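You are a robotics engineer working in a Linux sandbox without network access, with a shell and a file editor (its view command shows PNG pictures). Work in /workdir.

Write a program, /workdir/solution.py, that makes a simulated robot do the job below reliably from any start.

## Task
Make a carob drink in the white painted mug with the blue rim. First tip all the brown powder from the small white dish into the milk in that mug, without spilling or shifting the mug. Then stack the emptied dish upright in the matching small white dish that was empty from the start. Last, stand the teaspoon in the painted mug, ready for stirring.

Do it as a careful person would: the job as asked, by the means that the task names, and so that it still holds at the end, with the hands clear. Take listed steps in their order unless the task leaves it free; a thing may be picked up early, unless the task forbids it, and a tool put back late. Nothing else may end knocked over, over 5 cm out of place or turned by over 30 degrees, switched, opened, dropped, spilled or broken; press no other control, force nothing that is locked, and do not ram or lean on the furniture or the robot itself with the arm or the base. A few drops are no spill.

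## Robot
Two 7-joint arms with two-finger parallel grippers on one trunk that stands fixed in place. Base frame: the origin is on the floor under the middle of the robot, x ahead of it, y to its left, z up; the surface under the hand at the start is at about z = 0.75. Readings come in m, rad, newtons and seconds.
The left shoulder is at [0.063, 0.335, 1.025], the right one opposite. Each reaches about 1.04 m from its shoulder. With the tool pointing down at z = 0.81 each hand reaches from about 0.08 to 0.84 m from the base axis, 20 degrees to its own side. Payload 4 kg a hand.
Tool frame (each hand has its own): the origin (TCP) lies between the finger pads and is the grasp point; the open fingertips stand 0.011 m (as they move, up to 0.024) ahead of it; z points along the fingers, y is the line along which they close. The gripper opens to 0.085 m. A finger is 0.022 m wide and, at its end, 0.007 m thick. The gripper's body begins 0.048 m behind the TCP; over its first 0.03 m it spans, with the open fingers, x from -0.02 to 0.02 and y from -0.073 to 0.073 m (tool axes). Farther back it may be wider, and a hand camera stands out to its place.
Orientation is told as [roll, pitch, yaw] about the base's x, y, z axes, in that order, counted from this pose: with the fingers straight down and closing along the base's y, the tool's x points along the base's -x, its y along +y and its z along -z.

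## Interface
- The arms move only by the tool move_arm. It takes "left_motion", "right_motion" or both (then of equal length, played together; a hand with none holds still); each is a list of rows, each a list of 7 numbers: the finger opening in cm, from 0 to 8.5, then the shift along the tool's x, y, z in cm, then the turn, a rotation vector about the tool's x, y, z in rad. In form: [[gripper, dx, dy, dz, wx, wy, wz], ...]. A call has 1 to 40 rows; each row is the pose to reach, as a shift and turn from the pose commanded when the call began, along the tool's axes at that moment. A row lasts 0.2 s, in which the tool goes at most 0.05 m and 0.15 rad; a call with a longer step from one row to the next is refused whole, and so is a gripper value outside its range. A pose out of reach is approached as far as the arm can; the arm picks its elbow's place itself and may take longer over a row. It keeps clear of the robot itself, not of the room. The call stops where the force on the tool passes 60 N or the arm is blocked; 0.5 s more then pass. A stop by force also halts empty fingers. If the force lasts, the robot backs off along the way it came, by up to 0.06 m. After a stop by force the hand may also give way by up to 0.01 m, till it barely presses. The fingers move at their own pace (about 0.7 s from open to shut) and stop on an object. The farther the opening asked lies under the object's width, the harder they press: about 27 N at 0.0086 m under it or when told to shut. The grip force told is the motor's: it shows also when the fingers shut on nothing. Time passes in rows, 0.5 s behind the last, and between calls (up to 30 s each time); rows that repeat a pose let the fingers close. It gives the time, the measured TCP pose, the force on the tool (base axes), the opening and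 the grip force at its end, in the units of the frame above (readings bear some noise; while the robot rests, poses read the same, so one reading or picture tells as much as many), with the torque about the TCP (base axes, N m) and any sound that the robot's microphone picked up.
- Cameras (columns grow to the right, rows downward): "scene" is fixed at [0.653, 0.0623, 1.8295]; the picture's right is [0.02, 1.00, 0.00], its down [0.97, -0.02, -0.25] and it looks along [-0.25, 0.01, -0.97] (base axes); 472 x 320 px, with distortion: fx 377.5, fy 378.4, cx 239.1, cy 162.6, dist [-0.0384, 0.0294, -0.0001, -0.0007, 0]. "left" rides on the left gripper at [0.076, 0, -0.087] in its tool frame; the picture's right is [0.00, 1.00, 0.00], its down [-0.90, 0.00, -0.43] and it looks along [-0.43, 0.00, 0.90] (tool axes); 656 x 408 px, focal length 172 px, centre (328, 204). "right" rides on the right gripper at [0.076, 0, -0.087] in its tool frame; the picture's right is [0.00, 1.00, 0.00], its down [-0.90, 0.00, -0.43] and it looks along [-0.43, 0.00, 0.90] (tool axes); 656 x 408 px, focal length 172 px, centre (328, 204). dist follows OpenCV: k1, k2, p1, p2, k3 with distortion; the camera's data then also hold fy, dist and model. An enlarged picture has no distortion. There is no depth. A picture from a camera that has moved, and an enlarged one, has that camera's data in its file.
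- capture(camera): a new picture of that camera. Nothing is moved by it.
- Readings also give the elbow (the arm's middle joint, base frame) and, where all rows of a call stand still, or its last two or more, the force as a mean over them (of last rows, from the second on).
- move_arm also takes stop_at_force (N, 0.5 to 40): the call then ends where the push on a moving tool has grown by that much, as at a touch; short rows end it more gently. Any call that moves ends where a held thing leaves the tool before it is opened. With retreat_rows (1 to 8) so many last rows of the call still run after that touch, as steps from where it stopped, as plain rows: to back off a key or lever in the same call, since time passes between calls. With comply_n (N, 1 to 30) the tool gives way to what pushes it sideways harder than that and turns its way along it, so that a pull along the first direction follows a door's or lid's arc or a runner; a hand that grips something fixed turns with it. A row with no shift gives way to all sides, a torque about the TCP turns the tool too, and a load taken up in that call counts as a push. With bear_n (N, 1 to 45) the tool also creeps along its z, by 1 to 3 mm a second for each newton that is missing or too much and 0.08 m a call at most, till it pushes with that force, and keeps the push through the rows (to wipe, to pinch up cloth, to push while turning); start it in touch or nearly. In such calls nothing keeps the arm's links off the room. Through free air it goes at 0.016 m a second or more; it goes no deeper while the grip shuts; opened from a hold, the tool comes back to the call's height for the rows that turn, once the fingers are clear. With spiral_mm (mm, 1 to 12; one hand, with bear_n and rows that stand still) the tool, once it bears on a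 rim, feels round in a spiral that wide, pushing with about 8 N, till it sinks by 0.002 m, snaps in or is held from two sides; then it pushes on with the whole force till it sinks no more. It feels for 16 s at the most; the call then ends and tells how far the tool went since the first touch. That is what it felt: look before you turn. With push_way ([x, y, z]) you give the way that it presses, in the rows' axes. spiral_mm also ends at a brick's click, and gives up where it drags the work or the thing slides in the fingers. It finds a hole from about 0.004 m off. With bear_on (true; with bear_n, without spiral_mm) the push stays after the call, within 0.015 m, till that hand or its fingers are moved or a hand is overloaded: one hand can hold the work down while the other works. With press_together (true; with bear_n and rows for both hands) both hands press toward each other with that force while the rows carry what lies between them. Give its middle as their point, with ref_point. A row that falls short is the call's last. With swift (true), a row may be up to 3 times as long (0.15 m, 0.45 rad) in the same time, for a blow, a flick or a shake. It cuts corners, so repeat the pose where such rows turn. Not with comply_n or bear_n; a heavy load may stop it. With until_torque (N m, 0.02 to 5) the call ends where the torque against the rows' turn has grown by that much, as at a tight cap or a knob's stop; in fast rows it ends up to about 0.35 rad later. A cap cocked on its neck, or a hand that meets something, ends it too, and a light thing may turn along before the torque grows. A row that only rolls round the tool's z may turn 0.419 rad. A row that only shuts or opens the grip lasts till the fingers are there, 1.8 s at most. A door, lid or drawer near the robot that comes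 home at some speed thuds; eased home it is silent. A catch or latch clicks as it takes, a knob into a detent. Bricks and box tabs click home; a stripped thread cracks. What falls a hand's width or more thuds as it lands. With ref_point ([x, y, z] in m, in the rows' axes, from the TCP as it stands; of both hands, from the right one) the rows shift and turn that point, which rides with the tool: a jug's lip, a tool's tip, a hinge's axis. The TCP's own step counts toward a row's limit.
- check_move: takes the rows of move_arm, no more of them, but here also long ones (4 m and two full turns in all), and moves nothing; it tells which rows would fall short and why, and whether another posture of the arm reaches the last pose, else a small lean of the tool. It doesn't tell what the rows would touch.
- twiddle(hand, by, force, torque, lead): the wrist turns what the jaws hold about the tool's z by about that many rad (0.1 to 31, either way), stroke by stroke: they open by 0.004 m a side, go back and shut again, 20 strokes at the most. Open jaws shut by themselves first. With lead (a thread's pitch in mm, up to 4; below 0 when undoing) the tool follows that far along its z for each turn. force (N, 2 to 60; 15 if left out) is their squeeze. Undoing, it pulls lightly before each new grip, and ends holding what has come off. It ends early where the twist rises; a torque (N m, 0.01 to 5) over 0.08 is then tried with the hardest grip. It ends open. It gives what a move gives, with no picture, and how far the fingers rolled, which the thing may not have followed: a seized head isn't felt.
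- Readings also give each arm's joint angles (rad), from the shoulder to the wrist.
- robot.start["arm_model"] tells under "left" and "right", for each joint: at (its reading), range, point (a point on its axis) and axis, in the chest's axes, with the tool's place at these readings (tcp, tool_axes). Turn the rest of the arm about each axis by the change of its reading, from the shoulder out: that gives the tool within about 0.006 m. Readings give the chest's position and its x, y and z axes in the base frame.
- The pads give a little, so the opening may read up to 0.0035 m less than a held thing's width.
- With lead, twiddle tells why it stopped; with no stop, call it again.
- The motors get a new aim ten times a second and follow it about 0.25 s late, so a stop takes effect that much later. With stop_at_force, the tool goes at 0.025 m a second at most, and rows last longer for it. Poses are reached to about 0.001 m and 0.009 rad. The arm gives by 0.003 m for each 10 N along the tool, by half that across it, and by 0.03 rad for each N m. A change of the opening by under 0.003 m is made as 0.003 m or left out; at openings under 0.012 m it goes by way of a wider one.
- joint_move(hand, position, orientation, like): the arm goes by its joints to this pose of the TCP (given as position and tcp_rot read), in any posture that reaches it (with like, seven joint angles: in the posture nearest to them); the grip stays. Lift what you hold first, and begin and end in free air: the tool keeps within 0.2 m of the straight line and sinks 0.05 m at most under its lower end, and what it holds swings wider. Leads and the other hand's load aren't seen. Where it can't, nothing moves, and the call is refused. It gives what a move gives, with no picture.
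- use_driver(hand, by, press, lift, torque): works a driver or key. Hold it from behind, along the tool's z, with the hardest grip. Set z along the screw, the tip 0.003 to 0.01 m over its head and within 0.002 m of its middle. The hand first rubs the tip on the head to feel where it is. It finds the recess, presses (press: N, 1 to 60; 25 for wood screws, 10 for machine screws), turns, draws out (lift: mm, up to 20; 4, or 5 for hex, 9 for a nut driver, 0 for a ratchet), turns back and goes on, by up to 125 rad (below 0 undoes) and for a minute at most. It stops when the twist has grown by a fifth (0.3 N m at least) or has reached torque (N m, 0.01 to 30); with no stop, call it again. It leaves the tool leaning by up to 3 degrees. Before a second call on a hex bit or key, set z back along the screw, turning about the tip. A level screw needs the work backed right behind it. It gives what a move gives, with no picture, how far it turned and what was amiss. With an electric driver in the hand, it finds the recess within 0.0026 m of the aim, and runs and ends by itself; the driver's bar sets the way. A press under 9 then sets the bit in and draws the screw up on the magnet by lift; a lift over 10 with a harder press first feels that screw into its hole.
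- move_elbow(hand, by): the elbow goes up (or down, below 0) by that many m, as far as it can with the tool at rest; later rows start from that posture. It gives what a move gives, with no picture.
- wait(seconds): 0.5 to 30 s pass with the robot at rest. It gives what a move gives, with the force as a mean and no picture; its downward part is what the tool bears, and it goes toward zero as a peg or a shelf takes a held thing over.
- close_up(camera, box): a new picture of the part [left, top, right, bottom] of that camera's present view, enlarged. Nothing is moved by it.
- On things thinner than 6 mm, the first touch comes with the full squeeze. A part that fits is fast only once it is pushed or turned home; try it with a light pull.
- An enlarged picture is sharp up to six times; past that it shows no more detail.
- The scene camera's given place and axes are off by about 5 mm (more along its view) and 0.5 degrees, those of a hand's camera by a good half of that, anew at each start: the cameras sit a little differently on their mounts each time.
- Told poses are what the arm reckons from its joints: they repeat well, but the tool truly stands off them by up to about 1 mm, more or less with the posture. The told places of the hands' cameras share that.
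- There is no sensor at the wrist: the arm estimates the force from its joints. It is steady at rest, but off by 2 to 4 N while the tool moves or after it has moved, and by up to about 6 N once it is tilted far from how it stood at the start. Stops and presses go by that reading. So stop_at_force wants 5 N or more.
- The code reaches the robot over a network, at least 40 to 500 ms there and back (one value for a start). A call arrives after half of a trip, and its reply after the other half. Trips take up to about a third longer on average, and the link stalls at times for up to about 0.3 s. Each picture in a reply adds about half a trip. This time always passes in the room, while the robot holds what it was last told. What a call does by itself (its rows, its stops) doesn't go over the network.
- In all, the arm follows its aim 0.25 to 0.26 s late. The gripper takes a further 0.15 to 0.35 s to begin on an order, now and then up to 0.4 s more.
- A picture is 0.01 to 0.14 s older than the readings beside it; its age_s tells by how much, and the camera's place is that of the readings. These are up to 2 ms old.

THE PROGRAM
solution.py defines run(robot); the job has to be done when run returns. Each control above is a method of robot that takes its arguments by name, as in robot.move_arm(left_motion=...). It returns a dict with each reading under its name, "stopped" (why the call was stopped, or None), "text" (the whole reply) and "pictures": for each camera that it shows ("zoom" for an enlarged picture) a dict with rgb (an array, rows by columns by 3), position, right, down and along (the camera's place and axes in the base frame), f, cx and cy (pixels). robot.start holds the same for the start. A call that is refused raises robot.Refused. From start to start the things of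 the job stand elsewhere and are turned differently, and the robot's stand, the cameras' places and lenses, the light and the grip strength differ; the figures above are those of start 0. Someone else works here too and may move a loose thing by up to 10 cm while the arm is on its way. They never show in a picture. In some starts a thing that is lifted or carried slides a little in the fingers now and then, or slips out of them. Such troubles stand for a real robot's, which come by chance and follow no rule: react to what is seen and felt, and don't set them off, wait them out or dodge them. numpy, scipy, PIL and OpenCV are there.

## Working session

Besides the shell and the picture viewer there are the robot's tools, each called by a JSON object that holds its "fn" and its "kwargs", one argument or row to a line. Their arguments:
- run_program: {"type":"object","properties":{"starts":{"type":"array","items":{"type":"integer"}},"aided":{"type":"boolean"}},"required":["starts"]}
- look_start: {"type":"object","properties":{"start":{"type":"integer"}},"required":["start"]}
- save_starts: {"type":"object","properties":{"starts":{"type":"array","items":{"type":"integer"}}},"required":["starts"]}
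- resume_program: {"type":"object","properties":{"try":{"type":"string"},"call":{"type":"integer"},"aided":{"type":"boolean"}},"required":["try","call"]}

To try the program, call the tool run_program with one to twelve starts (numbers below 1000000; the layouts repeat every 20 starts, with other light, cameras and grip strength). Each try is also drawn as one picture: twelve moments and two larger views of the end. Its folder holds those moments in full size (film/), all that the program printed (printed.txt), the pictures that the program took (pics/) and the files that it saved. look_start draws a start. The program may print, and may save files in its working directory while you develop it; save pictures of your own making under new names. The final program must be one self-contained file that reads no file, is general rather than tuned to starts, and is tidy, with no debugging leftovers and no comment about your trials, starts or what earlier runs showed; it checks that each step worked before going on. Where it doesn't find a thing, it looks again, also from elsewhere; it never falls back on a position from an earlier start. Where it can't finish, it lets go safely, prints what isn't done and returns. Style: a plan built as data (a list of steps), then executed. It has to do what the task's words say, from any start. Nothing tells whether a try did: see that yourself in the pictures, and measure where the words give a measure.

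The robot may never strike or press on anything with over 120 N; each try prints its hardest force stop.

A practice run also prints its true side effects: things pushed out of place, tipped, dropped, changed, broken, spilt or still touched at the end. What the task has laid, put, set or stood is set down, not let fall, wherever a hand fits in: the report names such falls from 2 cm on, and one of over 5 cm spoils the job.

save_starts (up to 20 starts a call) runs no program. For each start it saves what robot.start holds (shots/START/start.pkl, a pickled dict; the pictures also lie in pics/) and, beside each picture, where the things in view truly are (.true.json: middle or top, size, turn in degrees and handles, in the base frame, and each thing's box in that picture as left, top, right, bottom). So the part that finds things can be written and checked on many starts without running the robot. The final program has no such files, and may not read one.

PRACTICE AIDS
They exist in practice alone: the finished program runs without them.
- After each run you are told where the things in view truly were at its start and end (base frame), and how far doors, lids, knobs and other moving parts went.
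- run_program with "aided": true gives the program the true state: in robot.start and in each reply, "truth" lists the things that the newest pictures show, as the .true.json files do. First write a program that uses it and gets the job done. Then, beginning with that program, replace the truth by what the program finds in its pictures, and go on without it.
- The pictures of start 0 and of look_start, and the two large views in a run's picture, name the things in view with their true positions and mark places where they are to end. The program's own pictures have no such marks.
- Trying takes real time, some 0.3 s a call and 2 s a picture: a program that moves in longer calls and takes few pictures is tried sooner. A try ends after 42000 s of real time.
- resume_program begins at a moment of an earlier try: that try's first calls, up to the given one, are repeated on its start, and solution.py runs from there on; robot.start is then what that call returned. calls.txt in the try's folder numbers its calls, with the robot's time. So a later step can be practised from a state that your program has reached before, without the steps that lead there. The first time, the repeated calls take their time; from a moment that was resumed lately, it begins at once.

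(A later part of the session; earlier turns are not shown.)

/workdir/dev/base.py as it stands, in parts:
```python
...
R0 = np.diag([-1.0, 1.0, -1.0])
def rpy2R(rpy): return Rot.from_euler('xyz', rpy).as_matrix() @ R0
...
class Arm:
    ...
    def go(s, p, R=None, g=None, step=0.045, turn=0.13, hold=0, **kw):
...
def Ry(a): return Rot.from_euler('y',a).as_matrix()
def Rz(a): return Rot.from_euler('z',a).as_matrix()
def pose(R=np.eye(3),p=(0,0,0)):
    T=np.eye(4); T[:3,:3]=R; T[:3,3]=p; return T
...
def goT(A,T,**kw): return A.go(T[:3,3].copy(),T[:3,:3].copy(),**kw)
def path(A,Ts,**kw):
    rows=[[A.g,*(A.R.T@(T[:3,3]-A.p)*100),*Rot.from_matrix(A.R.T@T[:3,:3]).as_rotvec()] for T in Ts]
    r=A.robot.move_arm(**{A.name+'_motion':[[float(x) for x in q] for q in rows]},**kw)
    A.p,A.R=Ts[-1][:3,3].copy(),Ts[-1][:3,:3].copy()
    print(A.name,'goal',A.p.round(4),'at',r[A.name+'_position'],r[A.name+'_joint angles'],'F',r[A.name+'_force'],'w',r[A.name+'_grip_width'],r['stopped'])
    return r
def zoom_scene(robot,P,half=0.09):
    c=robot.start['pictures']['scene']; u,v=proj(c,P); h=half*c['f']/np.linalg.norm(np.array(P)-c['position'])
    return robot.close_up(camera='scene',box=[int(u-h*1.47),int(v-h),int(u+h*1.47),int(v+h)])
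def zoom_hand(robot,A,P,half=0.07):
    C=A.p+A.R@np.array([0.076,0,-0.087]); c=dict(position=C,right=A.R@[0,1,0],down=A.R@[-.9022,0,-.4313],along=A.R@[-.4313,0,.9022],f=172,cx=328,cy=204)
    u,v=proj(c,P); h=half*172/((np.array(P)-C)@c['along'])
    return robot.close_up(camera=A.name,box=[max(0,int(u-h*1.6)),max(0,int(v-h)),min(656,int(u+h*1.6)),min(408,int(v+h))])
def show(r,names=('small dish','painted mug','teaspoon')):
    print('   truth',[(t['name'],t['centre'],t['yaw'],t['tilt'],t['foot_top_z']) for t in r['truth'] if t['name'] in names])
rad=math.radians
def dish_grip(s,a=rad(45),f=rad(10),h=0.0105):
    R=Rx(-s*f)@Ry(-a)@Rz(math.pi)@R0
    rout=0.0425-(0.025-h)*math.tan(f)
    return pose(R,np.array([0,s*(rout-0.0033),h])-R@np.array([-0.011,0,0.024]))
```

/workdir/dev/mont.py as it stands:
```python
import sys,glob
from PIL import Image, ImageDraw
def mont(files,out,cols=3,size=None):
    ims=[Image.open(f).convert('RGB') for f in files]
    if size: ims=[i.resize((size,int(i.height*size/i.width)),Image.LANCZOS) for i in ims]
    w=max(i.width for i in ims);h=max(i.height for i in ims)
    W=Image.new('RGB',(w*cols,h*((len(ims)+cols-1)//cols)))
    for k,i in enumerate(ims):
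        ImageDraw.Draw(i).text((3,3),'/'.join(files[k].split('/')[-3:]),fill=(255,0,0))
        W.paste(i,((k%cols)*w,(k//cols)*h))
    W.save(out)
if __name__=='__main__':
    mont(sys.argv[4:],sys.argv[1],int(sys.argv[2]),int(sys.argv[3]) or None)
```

{"fn": "run_program", "kwargs": {
  "starts": [0],
  "aided": true
}}

```text
start 0: the program ran to its end; ended at 25 s after 20 calls; force stops 0; side effects: carob dish is still touched; picture: runs/003_start0/film.png
truly, at the start (base frame, m): small dish middle [0.659, 0.037, 0.763], turned -174.0 degrees; painted mug middle [0.516, 0.014, 0.801], turned -12.0 degrees; small dish middle [0.61, 0.329, 0.763], turned -108.0 degrees; teaspoon middle [0.458, -0.193, 0.757], turned -92.0 degrees
truly, at the end (base frame, m): small dish middle [0.659, 0.038, 0.884], turned -175.0 degrees; painted mug middle [0.516, 0.014, 0.801], turned -12.0 degrees; small dish middle [0.61, 0.329, 0.763], turned -108.0 degrees; teaspoon middle [0.458, -0.193, 0.757], turned -92.0 degrees; lid middle [0.747, 0.275, 0.849], turned -75.0 degrees; carob jar middle [0.747, 0.275, 0.801], turned -75.0 degrees; coaster middle [0.607, -0.385, 0.753], turned -78.0 degrees; syrup bottle flip lid middle [0.987, 0.12, 0.921], turned to -0.0 degrees (shut 0.0, open 150.0); syrup bottle middle [0.987, 0.12, 0.833], turned -96.0 degrees; lid middle [0.992, 0.015, 0.844], turned -80.0 degrees; almond drink carton middle [0.912, 0.29, 0.851], turned -78.0 degrees; spice jar middle [0.992, 0.015, 0.8], turned -80.0 degrees; kitchen scale tare button middle [0.584, 0.44, 0.769], slid to -0.0 (shut 0.0, open 0.002)
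truly, parts that move: kitchen scale tare button slides from 0 (shut) to 2 (open) mm: -0 at the start, -0 to -0 on the way, -0 at the end; syrup bottle flip lid turns from 0 (shut) to 150 (open) degrees: -0 at the start, -0 to -0 on the way, -0 at the end
], 'size': [0.039, 0.039, 0.018], 'yaw': -80.0, 'tilt': 0, 'foot_top_z': [0.835, 0.853]}, {'name': 'almond drink carton', 'centre': [0.912, 0.29, 0.851], 'size': [0.09, 0.061, 0.203], 'yaw': -78.0, 'tilt': 0, 'foot_top_z': [0.75, 0.953]}, {'name': 'spice jar', 'centre': [0.992, 0.015, 0.8], 'size': [0.043, 0.043, 0.1], 'yaw': -80.0, 'tilt': 0, 'foot_top_z': [0.75, 0.85]}, {'name': 'kitchen scale tare button', 'centre': [0.584, 0.44, 0.769], 'handles': [[0.584, 0.44, 0.771]], 'moves': 'slides', 'axis': [0.0, 0.0, -1.0], 'now': -0.0, 'shut_open': [0.0, 0.002]}], 'pictures': {}}
{'stopped': None, 'text': 'every row is in reach', 'every row is in reach': '', 'truth': [{'name': 'small dish', 'centre': [0.659, 0.038, 0.884], 'size': [0.085, 0.085, 0.026], 'yaw': -175.0, 'tilt': 1, 'foot_top_z': [0.869, 0.899]}, {'name': 'painted mug', 'centre': [0.516, 0.014, 0.801], 'size': [0.118, 0.081, 0.103], 'yaw': -12.0, 'tilt': 0, 'foot_top_z': [0.75, 0.853], 'handles': [[0.568, 0.003, 0.816]]}, {'name': 'small dish', 'centre': [0.61, 0.329, 0.763], 'size': [0.085, 0.085, 0.026], 'yaw': -108.0, 'tilt': 0, 'foot_top_z': [0.75, 0.776]}, {'name': 'teaspoon', 'centre': [0.458, -0.193, 0.757], 'size': [0.14, 0.029, 0.014], 'yaw': -92.0, 'tilt': 0, 'foot_top_z': [0.75, 0.764], 'handles': [[0.459, -0.174, 0.757]]}, {'name': 'lid', 'centre': [0.747, 0.275, 0.849], 'size': [0.061, 0.061, 0.015], 'yaw': -75.0, 'tilt': 0, 'foot_top_z': [0.841, 0.856]}, {'name': 'carob jar', 'centre': [0.747, 0.275, 0.801], 'size': [0.072, 0.072, 0.103], 'yaw':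 -75.0, 'tilt': 0, 'foot_top_z': [0.75, 0.853]}, {'name': 'coaster', 'centre': [0.607, -0.385, 0.753], 'size': [0.1, 0.1, 0.006], 'yaw': -78.0, 'tilt': 0, 'foot_top_z': [0.75, 0.756]}, {'name': 'syrup bottle', 'centre': [0.987, 0.12, 0.833], 'size': [0.072, 0.046, 0.166], 'yaw': -96.0, 'tilt': 0, 'foot_top_z': [0.75, 0.916]}, {'name': 'lid', 'centre': [0.992, 0.015, 0.844], 'size': [0.039, 0.039, 0.018], 'yaw': -80.0, 'tilt': 0, 'foot_top_z': [0.835, 0.853]}, {'name': 'almond drink carton', 'centre': [0.912, 0.29, 0.851], 'size': [0.09, 0.061, 0.203], 'yaw': -78.0, 'tilt': 0, 'foot_top_z': [0.75, 0.953]}, {'name': 'spice jar', 'centre': [0.992, 0.015, 0.8], 'size': [0.043, 0.043, 0.1], 'yaw': -80.0, 'tilt': 0, 'foot_top_z': [0.75, 0.85]}, {'name': 'kitchen scale tare button', 'centre': [0.584, 0.44, 0.769], 'handles': [[0.584, 0.44, 0.771]], 'moves': 'slides', 'axis': [0.0, 0.0, -1.0], 'now': -0.0, 'shut_open': [0.0, 0.002]}], 'pictures': {}}
```

```bash
cd /workdir; grep -v -E '^(right_|chest|time)' runs/003_start0/printed.txt | cut -c1-560 | sed -e "s/('painted.*//"; python3 dev/mont.py /tmp/m.png 3 0 $(ls runs/003_start0/pics/*.png | grep -v 000_)
```

```text
right goal [ 0.6  -0.22  1.  ] at [0.5448, -0.1973, 1.0343] [-0.002, -0.004, 1.046] F [0.1, -0.2, -0.6] w 0.0851 None
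right goal [ 0.6  -0.22  0.9 ] at [0.5452, -0.1966, 0.9346] [-0.005, -0.602, 1.054] F [-1.0, -1.3, 1.0] w 0.0851 None
left goal [0.5  0.2  1.05] at [0.5, 0.2003, 1.0494] [0.005, -0.002, 1.206] F [-2.1, -1.1, 0.9] w 0.0851 None
left goal [0.6845 0.0704 0.9049] at [0.6844, 0.0698, 0.9045] [0.241, 0.772, 2.443] F [-0.4, -0.5, 1.6] w 0.0199 None
left_position: [0.6844, 0.0698, 0.9045]
left_tcp_rot: [0.241, 0.772, 2.443]
left_force: [-0.4, -0.5, 1.6]
left_moment: [0.01, 0.1, 0.06]
left_grip_width: 0.0199
left_gripper_force: 0.0
left_joint angles: [0.136, 0.745, 0.007, 1.573, -1.22, 0.651, 1.623]
left_elbow: [0.3439, 0.297, 1.3339]
left joints allow a turn about the tool's z of: [3.316, -4.712]
left goal [0.6845 0.0704 0.8249] at [0.6852, 0.0704, 0.8253] [0.239, 0.773, 2.44] F [-0.7, -3.5, 1.3] w 0.0199 None
   truth [('small dish', [0.659, 0.037, 0.763], -174.0, 0, [0.75, 0.776]), 
left goal [0.6845 0.0704 0.8249] at [0.6847, 0.0704, 0.8251] [0.239, 0.771, 2.44] F [-0.9, -1.6, -0.1] w 0.0199 None
left goal [0.6845 0.0704 0.7849] at [0.6846, 0.0702, 0.7845] [0.239, 0.771, 2.44] F [-0.4, 0.2, 1.7] w 0.0199 None
   truth [('small dish', [0.659, 0.037, 0.763], -174.0, 0, [0.75, 0.776]), 
left goal [0.6845 0.0704 0.7849] at [0.6848, 0.0704, 0.785] [0.237, 0.771, 2.438] F [0.1, -0.8, 1.4] w 0.0059 None
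left_position: [0.6848, 0.0704, 0.785]
left_tcp_rot: [0.237, 0.771, 2.438]
left_force: [0.1, -0.8, 1.4]
left_mean force: [-0.16, -0.38, 1.59]
left_moment: [0.15, 0.13, 0.07]
left_grip_width: 0.0059
left_gripper_force: 26.0
left_joint angles: [0.052, 0.972, -0.129, 1.602, -1.496, 0.513, 2.044]
left_elbow: [0.4068, 0.317, 1.2629]
left joints allow a turn about the tool's z of: [1.047, -5.061]
   truth [('small dish', [0.66, 0.038, 0.764], -175.0, 1, [0.749, 0.779]), 
left goal [0.6845 0.0704 0.8249] at [0.6843, 0.0707, 0.8248] [0.237, 0.771, 2.438] F [-1.7, 0.7, -0.3] w 0.0059 None
   truth [('small dish', [0.659, 0.038, 0.804], -175.0, 1, [0.789, 0.818]), 
left goal [0.6845 0.0704 0.9049] at [0.6847, 0.0706, 0.9054] [0.237, 0.771, 2.438] F [-0.3, -1.1, 0.3] w 0.0059 None
left_position: [0.6847, 0.0706, 0.9054]
left_tcp_rot: [0.237, 0.771, 2.438]
left_force: [-0.3, -1.1, 0.3]
left_mean force: [-0.08, -0.86, 0.37]
left_moment: [0.12, 0.01, -0.08]
left_grip_width: 0.0059
left_gripper_force: 25.8
left_joint angles: [0.124, 0.745, -0.012, 1.573, -1.206, 0.639, 1.62]
left_elbow: [0.344, 0.2999, 1.3342]
left joints allow a turn about the tool's z of: [3.316, -4.712]
   truth [('small dish', [0.659, 0.038, 0.884], -175.0, 1, [0.87, 0.899]), 
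{'stopped': None, 'text': 'left hand would fall short: row 2, 3, 4 (row 2: joint 4 at its end (1 is at the shoulder); short by 0.221 m and 0.0 rad; no clear posture reaches the last pose from here; it does with the tool turned by [0.401, 0.332, -0.087] rad about the base axes)', 'left hand would fall short': 'row 2, 3, 4 (row 2: joint 4 at its end (1 is at the shoulder); short by 0.221 m and 0.0 rad; no clear posture reaches the last pose from here; it does with the tool turned by [0.401, 0.332, -0.087] rad about the base axes)', 'truth': [{'name': 'smal
{'stopped': None, 'text': 'every row is in reach', 'every row is in reach': '', 'truth': [{'name': 'small dish', 'centre': [0.659, 0.038, 0.884], 'size': [0.085, 0.085, 0.026], 'yaw': -175.0, 'tilt': 1, 'foot_top_z': [0.869, 0.899]}, {'name': 'painted mug', 'centre': [0.516, 0.014, 0.801], 'size': [0.118, 0.081, 0.103], 'yaw': -12.0, 'tilt': 0, 'foot_top_z': [0.75, 0.853], 'handles': [[0.568, 0.003, 0.816]]}, {'name': 'small dish', 'centre': [0.61, 0.329, 0.763], 'size': [0.085, 0.085, 0.026], 'yaw': -108.0, 'tilt': 0, 'foot_top_z': [0.75, 0.776]}, {'nam
```

View /tmp/m.png

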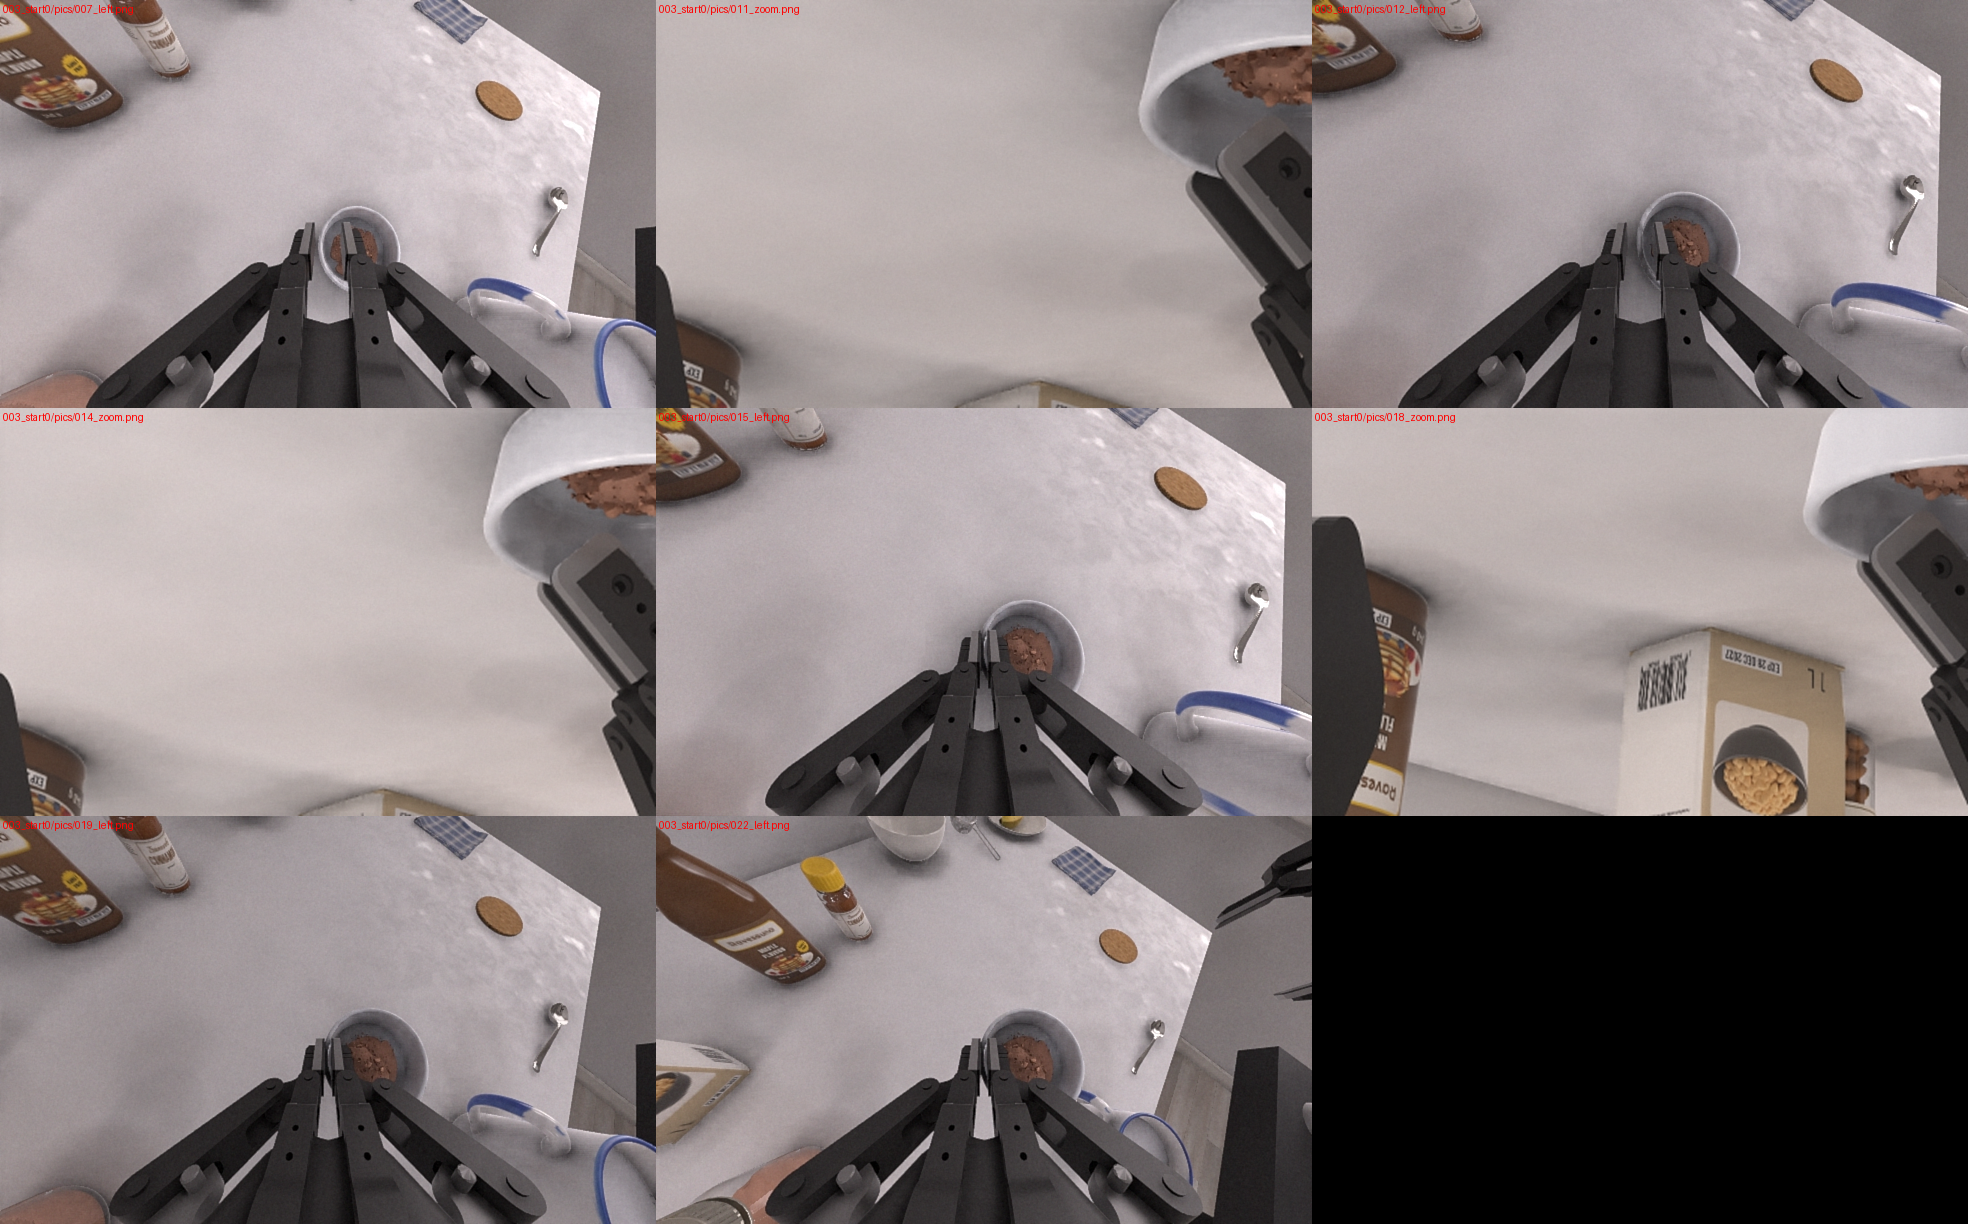

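```bash
cd /workdir; cat >> dev/base.py <<'EOF'
def dish_points():
    a=np.linspace(0,2*np.pi,90,endpoint=False)
    return np.array([[r*np.cos(t),r*np.sin(t),z] for z,r in zip(np.linspace(0,.026,9),np.linspace(.0375,.0425,9)) for t in a])
def pour_pose(mug,psi,phi,th,off=0.008,gap=0.007):
    Rw=Rz(psi)@Ry(th)@Rz(-phi); lip=Rz(phi)@np.array([0.0395,0,0.026])
    P=(dish_points()-lip)@Rw.T-off*Rz(psi)[:,0]
    r=np.hypot(P[:,0],P[:,1]); dr=np.maximum(0.036-r,0)
    need=np.where(dr<gap,np.sqrt(np.maximum(gap**2-dr**2,0))-P[:,2],-1).max()
    return pose(Rw,mug+[0,0,max(need,0.0)]-off*Rz(psi)[:,0]-Rw@lip)
EOF
cat dev/base.py > solution.py; cat >> solution.py <<'EOF'
def run(robot):
    L = Arm(robot,'left'); Rr = Arm(robot,'right'); L.g=0
    mug=np.array([0.498,0.018,0.853])
    Rr.go([0.40,-0.22,1.0],rpy2R([0,0,0.5]))
    Rr.go([0.40,-0.22,1.0],Rz(0.5)@Ry(-0.3)@R0)
    Rr.go([0.25,-0.45,1.1],R0)
    G=dish_grip(1); psi=rad(-110); phi=rad(-45)
    r=goT(L,pour_pose(mug,psi,phi,0)@G,step=0.02,turn=0.06,hold=1)
    show(zoom_scene(robot,mug,0.07))
    for th in range(10,131,10):
        r=path(L,[pour_pose(mug,psi,phi,rad(t))@G for t in np.linspace(th-7.5,th,4)])
        print(th,r['left_elbow'],(pour_pose(mug,psi,phi,rad(th))@[0,0,0.013,1])[:3].round(4))
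        if th>=40: show(zoom_hand(robot,L,(pour_pose(mug,psi,phi,rad(th))@[0,0,0.026,1])[:3],0.06),['small dish'])
    show(zoom_scene(robot,mug,0.07))
    r=path(L,[pour_pose(mug,psi,phi,rad(t))@G for t in np.linspace(125,0,26)])
EOF
```

```text
(no output)
```

{"fn": "resume_program", "kwargs": {
  "try": "003_start0",
  "call": 17,
  "aided": true
}}

```text
start 0: the program crashed; ended at 32 s after 4 calls; force stops 0; side effects: carob dish is still touched; picture: runs/004_start0/film.png
truly, at the start (base frame, m): small dish middle [0.659, 0.037, 0.763], turned -174.0 degrees; painted mug middle [0.516, 0.014, 0.801], turned -12.0 degrees; small dish middle [0.61, 0.329, 0.763], turned -108.0 degrees; teaspoon middle [0.458, -0.193, 0.757], turned -92.0 degrees
truly, at the end (base frame, m): small dish middle [0.514, 0.064, 0.875], turned 170.0 degrees; painted mug middle [0.516, 0.014, 0.801], turned -12.0 degrees; small dish middle [0.61, 0.329, 0.763], turned -108.0 degrees; teaspoon middle [0.458, -0.193, 0.757], turned -92.0 degrees; lid middle [0.747, 0.275, 0.849], turned -75.0 degrees; carob jar middle [0.747, 0.275, 0.801], turned -75.0 degrees; kitchen scale tare button middle [0.584, 0.44, 0.769], slid to -0.0 (shut 0.0, open 0.002); almond drink carton middle [0.912, 0.29, 0.851], turned -78.0 degrees; syrup bottle middle [0.987, 0.12, 0.833], turned -96.0 degrees; kitchen scale middle [0.667, 0.5, 0.759], turned -87.0 degrees
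truly, parts that move: kitchen scale tare button slides from 0 (shut) to 2 (open) mm: -0 at the start, -0 to -0 on the way, -0 at the end
right goal [ 0.4  -0.22  1.  ] at [0.3993, -0.2197, 1.0004] [-0.005, 0.0, 0.501] F [0.4, -0.5, -1.1] w 0.0851 None
right goal [ 0.4  -0.22  1.  ] at [0.3992, -0.2198, 1.0008] [0.0, -0.3, 0.504] F [0.5, 0.1, 0.4] w 0.0851 None
right goal [ 0.25 -0.45  1.1 ] at [0.2492, -0.4499, 1.1003] [0.005, -0.003, 0.004] F [0.2, 0.1, 0.2] w 0.0851 None
left goal [0.5475 0.0883 0.8949] at [0.5471, 0.0883, 0.8957] [0.246, 0.773, 2.176] F [0.7, 0.2, -1.4] w 0.0059 None
Traceback (most recent call last):
  File "solution.py", line 72, in run
    show(zoom_scene(robot,mug,0.07))
         ~~~~~~~~~~^^^^^^^^^^^^^^^^
  File "solution.py", line 42, in zoom_scene
    c=robot.start['pictures']['scene']; u,v=proj(c,P); h=half*c['f']/np.linalg.norm(np.array(P)-c['position'])
      ~~~~~~~~~~~~~~~~~~~~~~~^^^^^^^^^
KeyError: 'scene'
```

```bash
cd /workdir; sed -i "s/    L = Arm(robot,'left'); Rr = Arm(robot,'right'); L.g=0/&\n    robot.start['pictures']['scene']=robot.capture(camera='scene')['pictures']['scene']/" solution.py
```

```text
(no output)
```

{"fn": "resume_program", "kwargs": {
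  "try": "003_start0",
  "call": 17,
  "aided": true
}}

```text
start 0: the program ran to its end; ended at 64 s after 31 calls; force stops 0; side effects: carob dish is still touched; picture: runs/005_start0/film.png
truly, at the start (base frame, m): small dish middle [0.659, 0.037, 0.763], turned -174.0 degrees; painted mug middle [0.516, 0.014, 0.801], turned -12.0 degrees; small dish middle [0.61, 0.329, 0.763], turned -108.0 degrees; teaspoon middle [0.458, -0.193, 0.757], turned -92.0 degrees
truly, at the end (base frame, m): small dish middle [0.514, 0.063, 0.875], turned 170.0 degrees; painted mug middle [0.516, 0.014, 0.801], turned -12.0 degrees; small dish middle [0.61, 0.329, 0.763], turned -108.0 degrees; teaspoon middle [0.458, -0.193, 0.757], turned -92.0 degrees; lid middle [0.747, 0.275, 0.849], turned -75.0 degrees; carob jar middle [0.747, 0.275, 0.801], turned -75.0 degrees; kitchen scale tare button middle [0.584, 0.44, 0.769], slid to -0.0 (shut 0.0, open 0.002); almond drink carton middle [0.912, 0.29, 0.851], turned -78.0 degrees; syrup bottle middle [0.987, 0.12, 0.833], turned -96.0 degrees; kitchen scale middle [0.667, 0.5, 0.759], turned -87.0 degrees
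truly, parts that move: syrup bottle flip lid turns from 0 (shut) to 150 (open) degrees: -0 at the start, -0 to -0 on the way, -0 at the end; kitchen scale tare button slides from 0 (shut) to 2 (open) mm: -0 at the start, -0 to -0 on the way, -0 at the end
sh', [0.61, 0.329, 0.763], -108.0, 0, [0.75, 0.776])]
left goal [0.5233 0.0219 0.9376] at [0.5232, 0.0226, 0.9387] [1.543, 0.876, 0.997, 1.569, 0.112, 0.85, 0.492] F [-2.5, 0.4, -0.1] w 0.0059 None
80 [0.077, 0.004, 1.29] [0.5075 0.044  0.8989]
   truth [('small dish', [0.507, 0.044, 0.9], 163.0, 78, [0.85, 0.951]), ('small dish', [0.61, 0.329, 0.763], -108.0, 0, [0.75, 0.776])]
left goal [0.5188 0.0095 0.9327] at [0.5184, 0.0098, 0.9329] [1.583, 1.009, 1.016, 1.475, 0.164, 0.965, 0.45] F [-1.9, -0.5, -1.1] w 0.0059 None
90 [0.0641, -0.029, 1.2441] [0.5052 0.0377 0.8972]
   truth [('small dish', [0.504, 0.037, 0.898], 161.0, 88, [0.849, 0.947]), ('small dish', [0.61, 0.329, 0.763], -108.0, 0, [0.75, 0.776])]
left goal [ 0.5144 -0.0026  0.9253] at [0.5139, -0.0023, 0.9258] [1.611, 1.145, 1.031, 1.384, 0.216, 1.075, 0.419] F [-1.4, -0.8, -1.4] w 0.0059 None
100 [0.0529, -0.0559, 1.1931] [0.5028 0.0311 0.8942]
   truth [('small dish', [0.502, 0.031, 0.895], 160.0, 98, [0.844, 0.945]), ('small dish', [0.61, 0.329, 0.763], -108.0, 0, [0.75, 0.776])]
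left goal [ 0.5102 -0.0141  0.9204] at [0.5097, -0.014, 0.9213] [1.621, 1.274, 1.052, 1.278, 0.248, 1.194, 0.433] F [-0.2, -1.1, -0.8] w 0.0059 None
110 [0.048, -0.0742, 1.1422] [0.5003 0.0243 0.8946]
   truth [('small dish', [0.499, 0.024, 0.895], 158.0, 108, [0.844, 0.946]), ('small dish', [0.61, 0.329, 0.763], -108.0, 0, [0.75, 0.776])]
left goal [ 0.5064 -0.0246  0.9135] at [0.5067, -0.0241, 0.9142] [1.62, 1.403, 1.063, 1.178, 0.304, 1.306, 0.429] F [0.2, 0.4, -1.6] w 0.0059 None
120 [0.0481, -0.0859, 1.09] [0.4978 0.0175 0.8937]
   truth [('small dish', [0.497, 0.017, 0.894], 157.0, 118, [0.844, 0.944]), ('small dish', [0.61, 0.329, 0.763], -108.0, 0, [0.75, 0.776])]
left goal [ 0.503  -0.0338  0.9047] at [0.5024, -0.034, 0.9055] [1.609, 1.524, 1.068, 1.077, 0.361, 1.415, 0.454] F [0.0, -2.0, -1.6] w 0.0059 None
130 [0.0529, -0.091, 1.0393] [0.4955 0.011  0.8916]
   truth [('small dish', [0.495, 0.01, 0.892], 155.0, 128, [0.844, 0.939]), ('small dish', [0.61, 0.329, 0.763], -108.0, 0, [0.75, 0.776])]
   truth [('small dish', [0.495, 0.011, 0.891], 155.0, 128, [0.844, 0.939]), ('painted mug', [0.516, 0.014, 0.801], -12.0, 0, [0.75, 0.853]), ('small dish', [0.61, 0.329, 0.763], -108.0, 0, [0.75, 0.776]), ('teaspoon', [0.458, -0.193, 0.757], -92.0, 0, [0.75, 0.764])]
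left goal [0.5475 0.0883 0.8949] at [0.5472, 0.0878, 0.8953] [-0.042, 0.635, -0.148, 1.888, -1.194, 0.721, 1.972] F [-0.4, -0.3, -0.6] w 0.0059 None
```

```bash
cd /workdir; python3 dev/mont.py /tmp/m.png 4 480 $(ls runs/005_start0/pics/*zoom.png | tail -12)
```

```text
(no output)
```

View /tmp/m.png

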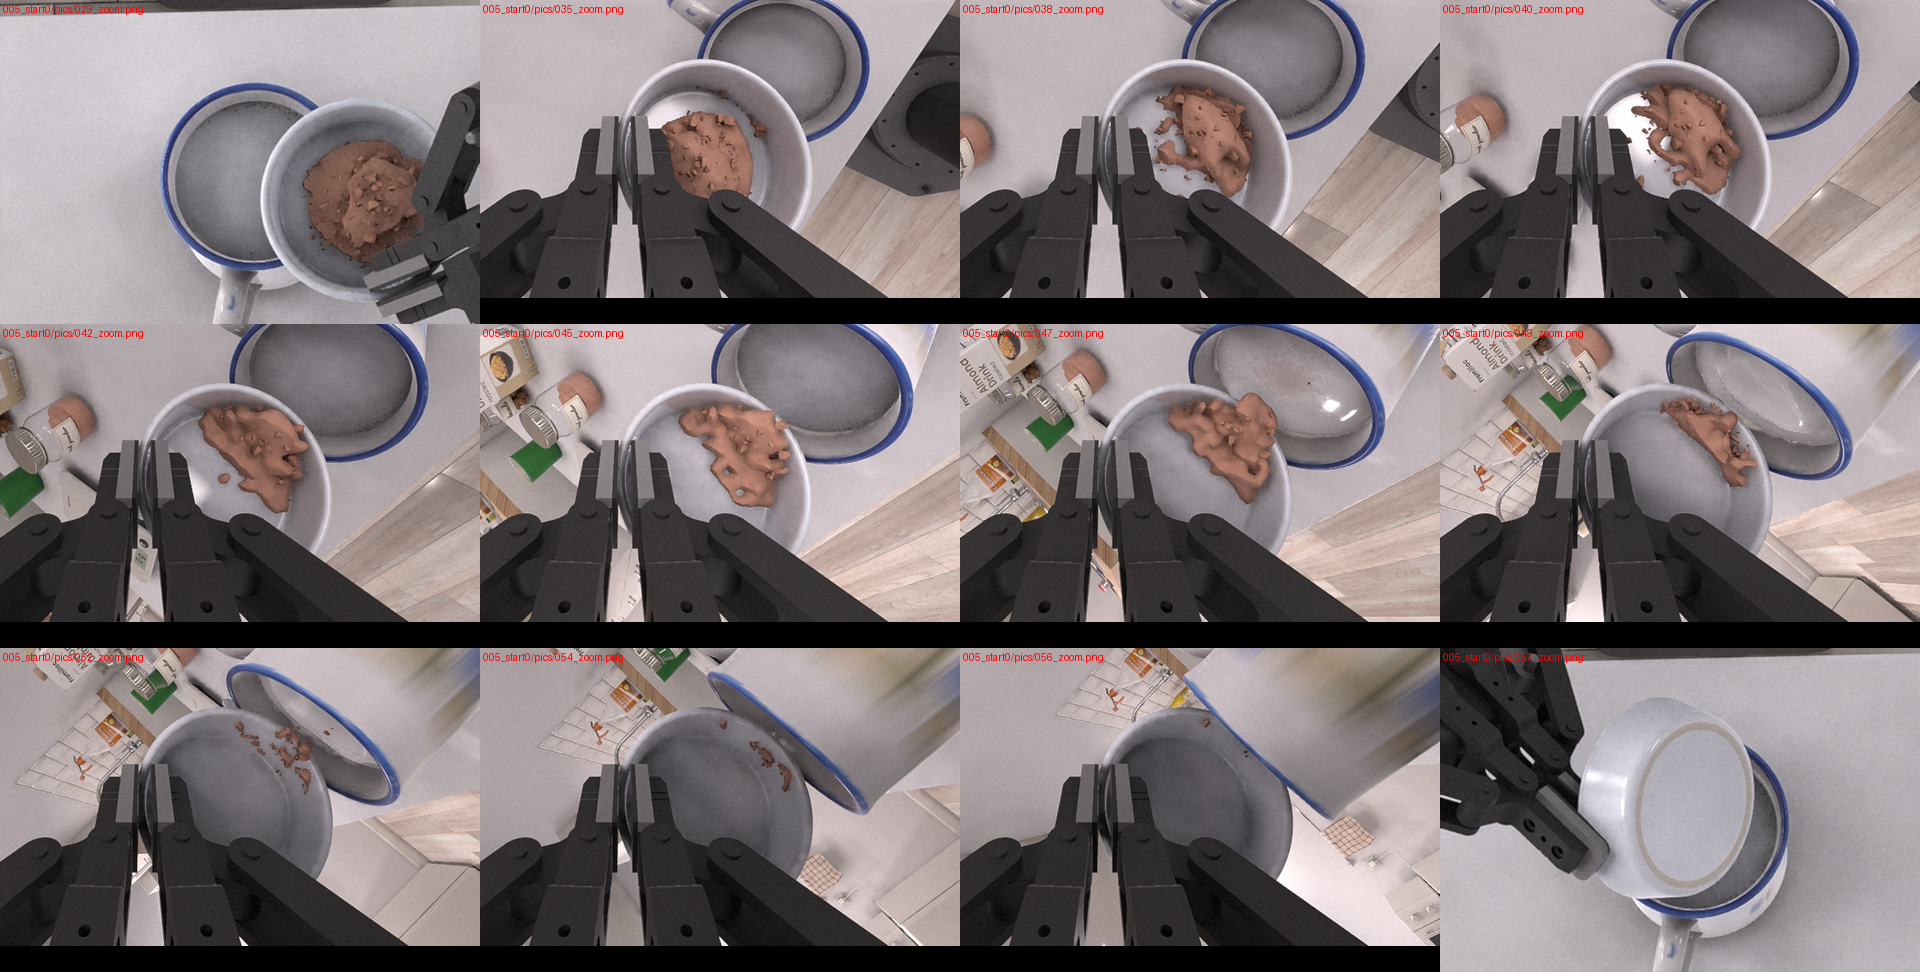

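```bash
cd /workdir; tail -2 runs/005_start0/calls.txt; cat dev/base.py > solution.py; cat >> solution.py <<'EOF'
def run(robot):
    L = Arm(robot,'left'); Rr = Arm(robot,'right'); L.g=0
    robot.start['pictures']['scene']=robot.capture(camera='scene')['pictures']['scene']
    mug=np.array([0.498,0.018,0.853])
    G=dish_grip(1); psi=rad(-110); phi=rad(-45)
    zoom_hand(robot,L,(pour_pose(mug,psi,phi,0)@[0,0,0.026,1])[:3],0.06)
    e=np.array([0.61,0.329,0.75])
    S=lambda h: pose(Rz(rad(-30)),e+[0,0,h])@G
    goT(L,S(0.13))
    Rr.go([0.55,-0.15,1.0],Rz(-1.5)@R0)
    Rr.go([0.60,-0.1,1.0],Rz(-1.6)@Ry(0.9)@R0)
    Rr.go([0.64,0.12,0.80],Rz(-1.5)@Ry(1.25)@R0)
    goT(L,S(0.035),hold=1)
    show(zoom_hand(robot,L,e+[0,0,0.03],0.07),['small dish']); zoom_hand(robot,Rr,e+[0,0,0.03],0.06)
    for h in [0.028,0.024,0.022,0.020,0.018,0.016,0.014]:
        r=goT(L,S(h),hold=2); print(h,r['left_mean force'])
        show(zoom_hand(robot,Rr,e+[0,0,0.03],0.06),['small dish'])
        if r['left_force'][2]>7: break
    goT(L,S(h+0.002),g=2.0,hold=3)
    show(zoom_hand(robot,Rr,e+[0,0,0.03],0.06),['small dish'])
    goT(L,S(0.08),step=0.01)
    show(zoom_hand(robot,Rr,e+[0,0,0.03],0.06),['small dish'])
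    robot.capture(camera='right'); robot.capture(camera='left')
    zoom_scene(robot,Rr.p-0.1*Rr.R[:,2],0.15)
EOF
```

```text
47 57.9 s close_up
48 64.0 s move_arm
```

{"fn": "resume_program", "kwargs": {
  "try": "005_start0",
  "call": 48,
  "aided": true
}}

```text
start 0: the program ran to its end; ended at 93 s after 26 calls; force stops 0; side effects: none; picture: runs/006_start0/film.png
truly, at the start (base frame, m): small dish middle [0.659, 0.037, 0.763], turned -174.0 degrees; painted mug middle [0.516, 0.014, 0.801], turned -12.0 degrees; small dish middle [0.61, 0.329, 0.763], turned -108.0 degrees; teaspoon middle [0.458, -0.193, 0.757], turned -92.0 degrees
truly, at the end (base frame, m): small dish middle [0.61, 0.329, 0.784], turned -155.0 degrees; painted mug middle [0.516, 0.014, 0.801], turned -12.0 degrees; small dish middle [0.61, 0.329, 0.763], turned -108.0 degrees; teaspoon middle [0.458, -0.193, 0.757], turned -92.0 degrees; kitchen scale tare button middle [0.584, 0.44, 0.769], slid to -0.0 (shut 0.0, open 0.002); lid middle [0.747, 0.275, 0.849], turned -75.0 degrees; carob jar middle [0.747, 0.275, 0.801], turned -75.0 degrees; kitchen scale middle [0.667, 0.5, 0.759], turned -87.0 degrees; almond drink carton middle [0.912, 0.29, 0.851], turned -78.0 degrees; syrup bottle middle [0.987, 0.12, 0.833], turned -96.0 degrees; lid middle [0.962, 0.43, 0.859], turned -82.0 degrees; mug middle [0.897, 0.584, 0.797], turned 60.0 degrees; almonds jar middle [0.962, 0.43, 0.806], turned -82.0 degrees; spice jar middle [0.992, 0.015, 0.8], turned -80.0 degrees
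truly, parts that move: syrup bottle flip lid turns from 0 (shut) to 150 (open) degrees: -0 at the start, -0 to -0 on the way, -0 at the end; kitchen scale tare button slides from 0 (shut) to 2 (open) mm: -0 at the start, -0 to -0 on the way, -0 at the end
5 -0.15  1.  ] at [0.5508, -0.1512, 0.9991] [-0.003, -0.002, -1.503] F [-0.4, 0.0, -0.4] w 0.0851 None
right goal [ 0.6 -0.1  1. ] at [0.6011, -0.1024, 0.9998] [-0.003, 0.902, -1.604] F [-1.2, -1.4, -0.7] w 0.0851 None
right goal [0.64 0.12 0.8 ] at [0.6427, 0.1174, 0.8012] [0.007, 1.251, -1.503] F [-1.5, -2.0, 0.5] w 0.0851 None
left goal [0.6225 0.3691 0.8199] at [0.6232, 0.3693, 0.8183] [0.246, 0.768, 2.791] F [0.8, -1.4, -1.8] w 0.0059 None
   truth [('small dish', [0.61, 0.33, 0.798], -155.0, 2, [0.783, 0.813]), ('small dish', [0.61, 0.329, 0.763], -108.0, 0, [0.75, 0.776])]
left goal [0.6225 0.3691 0.8129] at [0.6236, 0.3693, 0.8115] [0.246, 0.768, 2.791] F [0.5, -0.7, -2.4] w 0.0059 None
0.028 [0.51, -0.87, -2.22]
   truth [('small dish', [0.611, 0.33, 0.791], -155.0, 2, [0.776, 0.806]), ('small dish', [0.61, 0.329, 0.763], -108.0, 0, [0.75, 0.776])]
left goal [0.6225 0.3691 0.8089] at [0.6237, 0.3691, 0.8079] [0.246, 0.768, 2.791] F [-2.8, 0.7, 0.1] w 0.0059 None
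0.024 [-2.64, 0.67, 0.13]
   truth [('small dish', [0.611, 0.33, 0.787], -155.0, 2, [0.772, 0.802]), ('small dish', [0.61, 0.329, 0.763], -108.0, 0, [0.75, 0.776])]
left goal [0.6225 0.3691 0.8069] at [0.6238, 0.3689, 0.8061] [0.248, 0.768, 2.791] F [-1.6, -0.8, 1.5] w 0.0059 None
0.022 [-1.76, -0.61, 1.61]
   truth [('small dish', [0.611, 0.33, 0.785], -155.0, 2, [0.77, 0.801]), ('small dish', [0.61, 0.329, 0.764], -108.0, 2, [0.75, 0.778])]
left goal [0.6225 0.3691 0.8049] at [0.6239, 0.3692, 0.806] [0.248, 0.77, 2.791] F [-2.6, 0.2, 4.8] w 0.0059 None
0.02 [-2.66, 0.16, 4.74]
   truth [('small dish', [0.611, 0.33, 0.785], -155.0, 2, [0.77, 0.801]), ('small dish', [0.61, 0.33, 0.764], -108.0, 2, [0.749, 0.779])]
left goal [0.6225 0.3691 0.8029] at [0.6239, 0.3693, 0.806] [0.248, 0.773, 2.791] F [-2.2, 0.1, 7.7] w 0.0059 None
0.018 [-2.23, 0.03, 7.51]
   truth [('small dish', [0.611, 0.33, 0.785], -155.0, 2, [0.77, 0.801]), ('small dish', [0.61, 0.33, 0.764], -108.0, 2, [0.749, 0.779])]
left goal [0.6225 0.3691 0.8049] at [0.6233, 0.3689, 0.8042] [0.248, 0.773, 2.791] F [-2.3, -2.5, -0.3] w 0.0199 None
   truth [('small dish', [0.61, 0.329, 0.784], -155.0, 1, [0.77, 0.798]), ('small dish', [0.61, 0.329, 0.763], -108.0, 0, [0.75, 0.776])]
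left goal [0.6225 0.3691 0.8649] at [0.6235, 0.3693, 0.8639] [0.246, 0.771, 2.791] F [0.4, -2.1, -1.4] w 0.0199 None
   truth [('small dish', [0.61, 0.329, 0.784], -155.0, 1, [0.77, 0.798]), ('small dish', [0.61, 0.329, 0.763], -108.0, 0, [0.75, 0.776])]
```

```bash
cd /workdir; head -8 runs/006_start0/printed.txt;  python3 dev/mont.py /tmp/m.png 4 480 $(ls runs/006_start0/pics/*.png | tail -16)
```

```text
left goal [0.6225 0.3691 0.9149] at [0.624, 0.3696, 0.9142] [0.246, 0.768, 2.793] F [-1.3, 0.0, -0.7] w 0.0059 None
right goal [ 0.55 -0.15  1.  ] at [0.5508, -0.1512, 0.9991] [-0.003, -0.002, -1.503] F [-0.4, 0.0, -0.4] w 0.0851 None
right goal [ 0.6 -0.1  1. ] at [0.6011, -0.1024, 0.9998] [-0.003, 0.902, -1.604] F [-1.2, -1.4, -0.7] w 0.0851 None
right goal [0.64 0.12 0.8 ] at [0.6427, 0.1174, 0.8012] [0.007, 1.251, -1.503] F [-1.5, -2.0, 0.5] w 0.0851 None
left goal [0.6225 0.3691 0.8199] at [0.6232, 0.3693, 0.8183] [0.246, 0.768, 2.791] F [0.8, -1.4, -1.8] w 0.0059 None
   truth [('small dish', [0.61, 0.33, 0.798], -155.0, 2, [0.783, 0.813]), ('small dish', [0.61, 0.329, 0.763], -108.0, 0, [0.75, 0.776])]
left goal [0.6225 0.3691 0.8129] at [0.6236, 0.3693, 0.8115] [0.246, 0.768, 2.791] F [0.5, -0.7, -2.4] w 0.0059 None
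0.028 [0.51, -0.87, -2.22]
```

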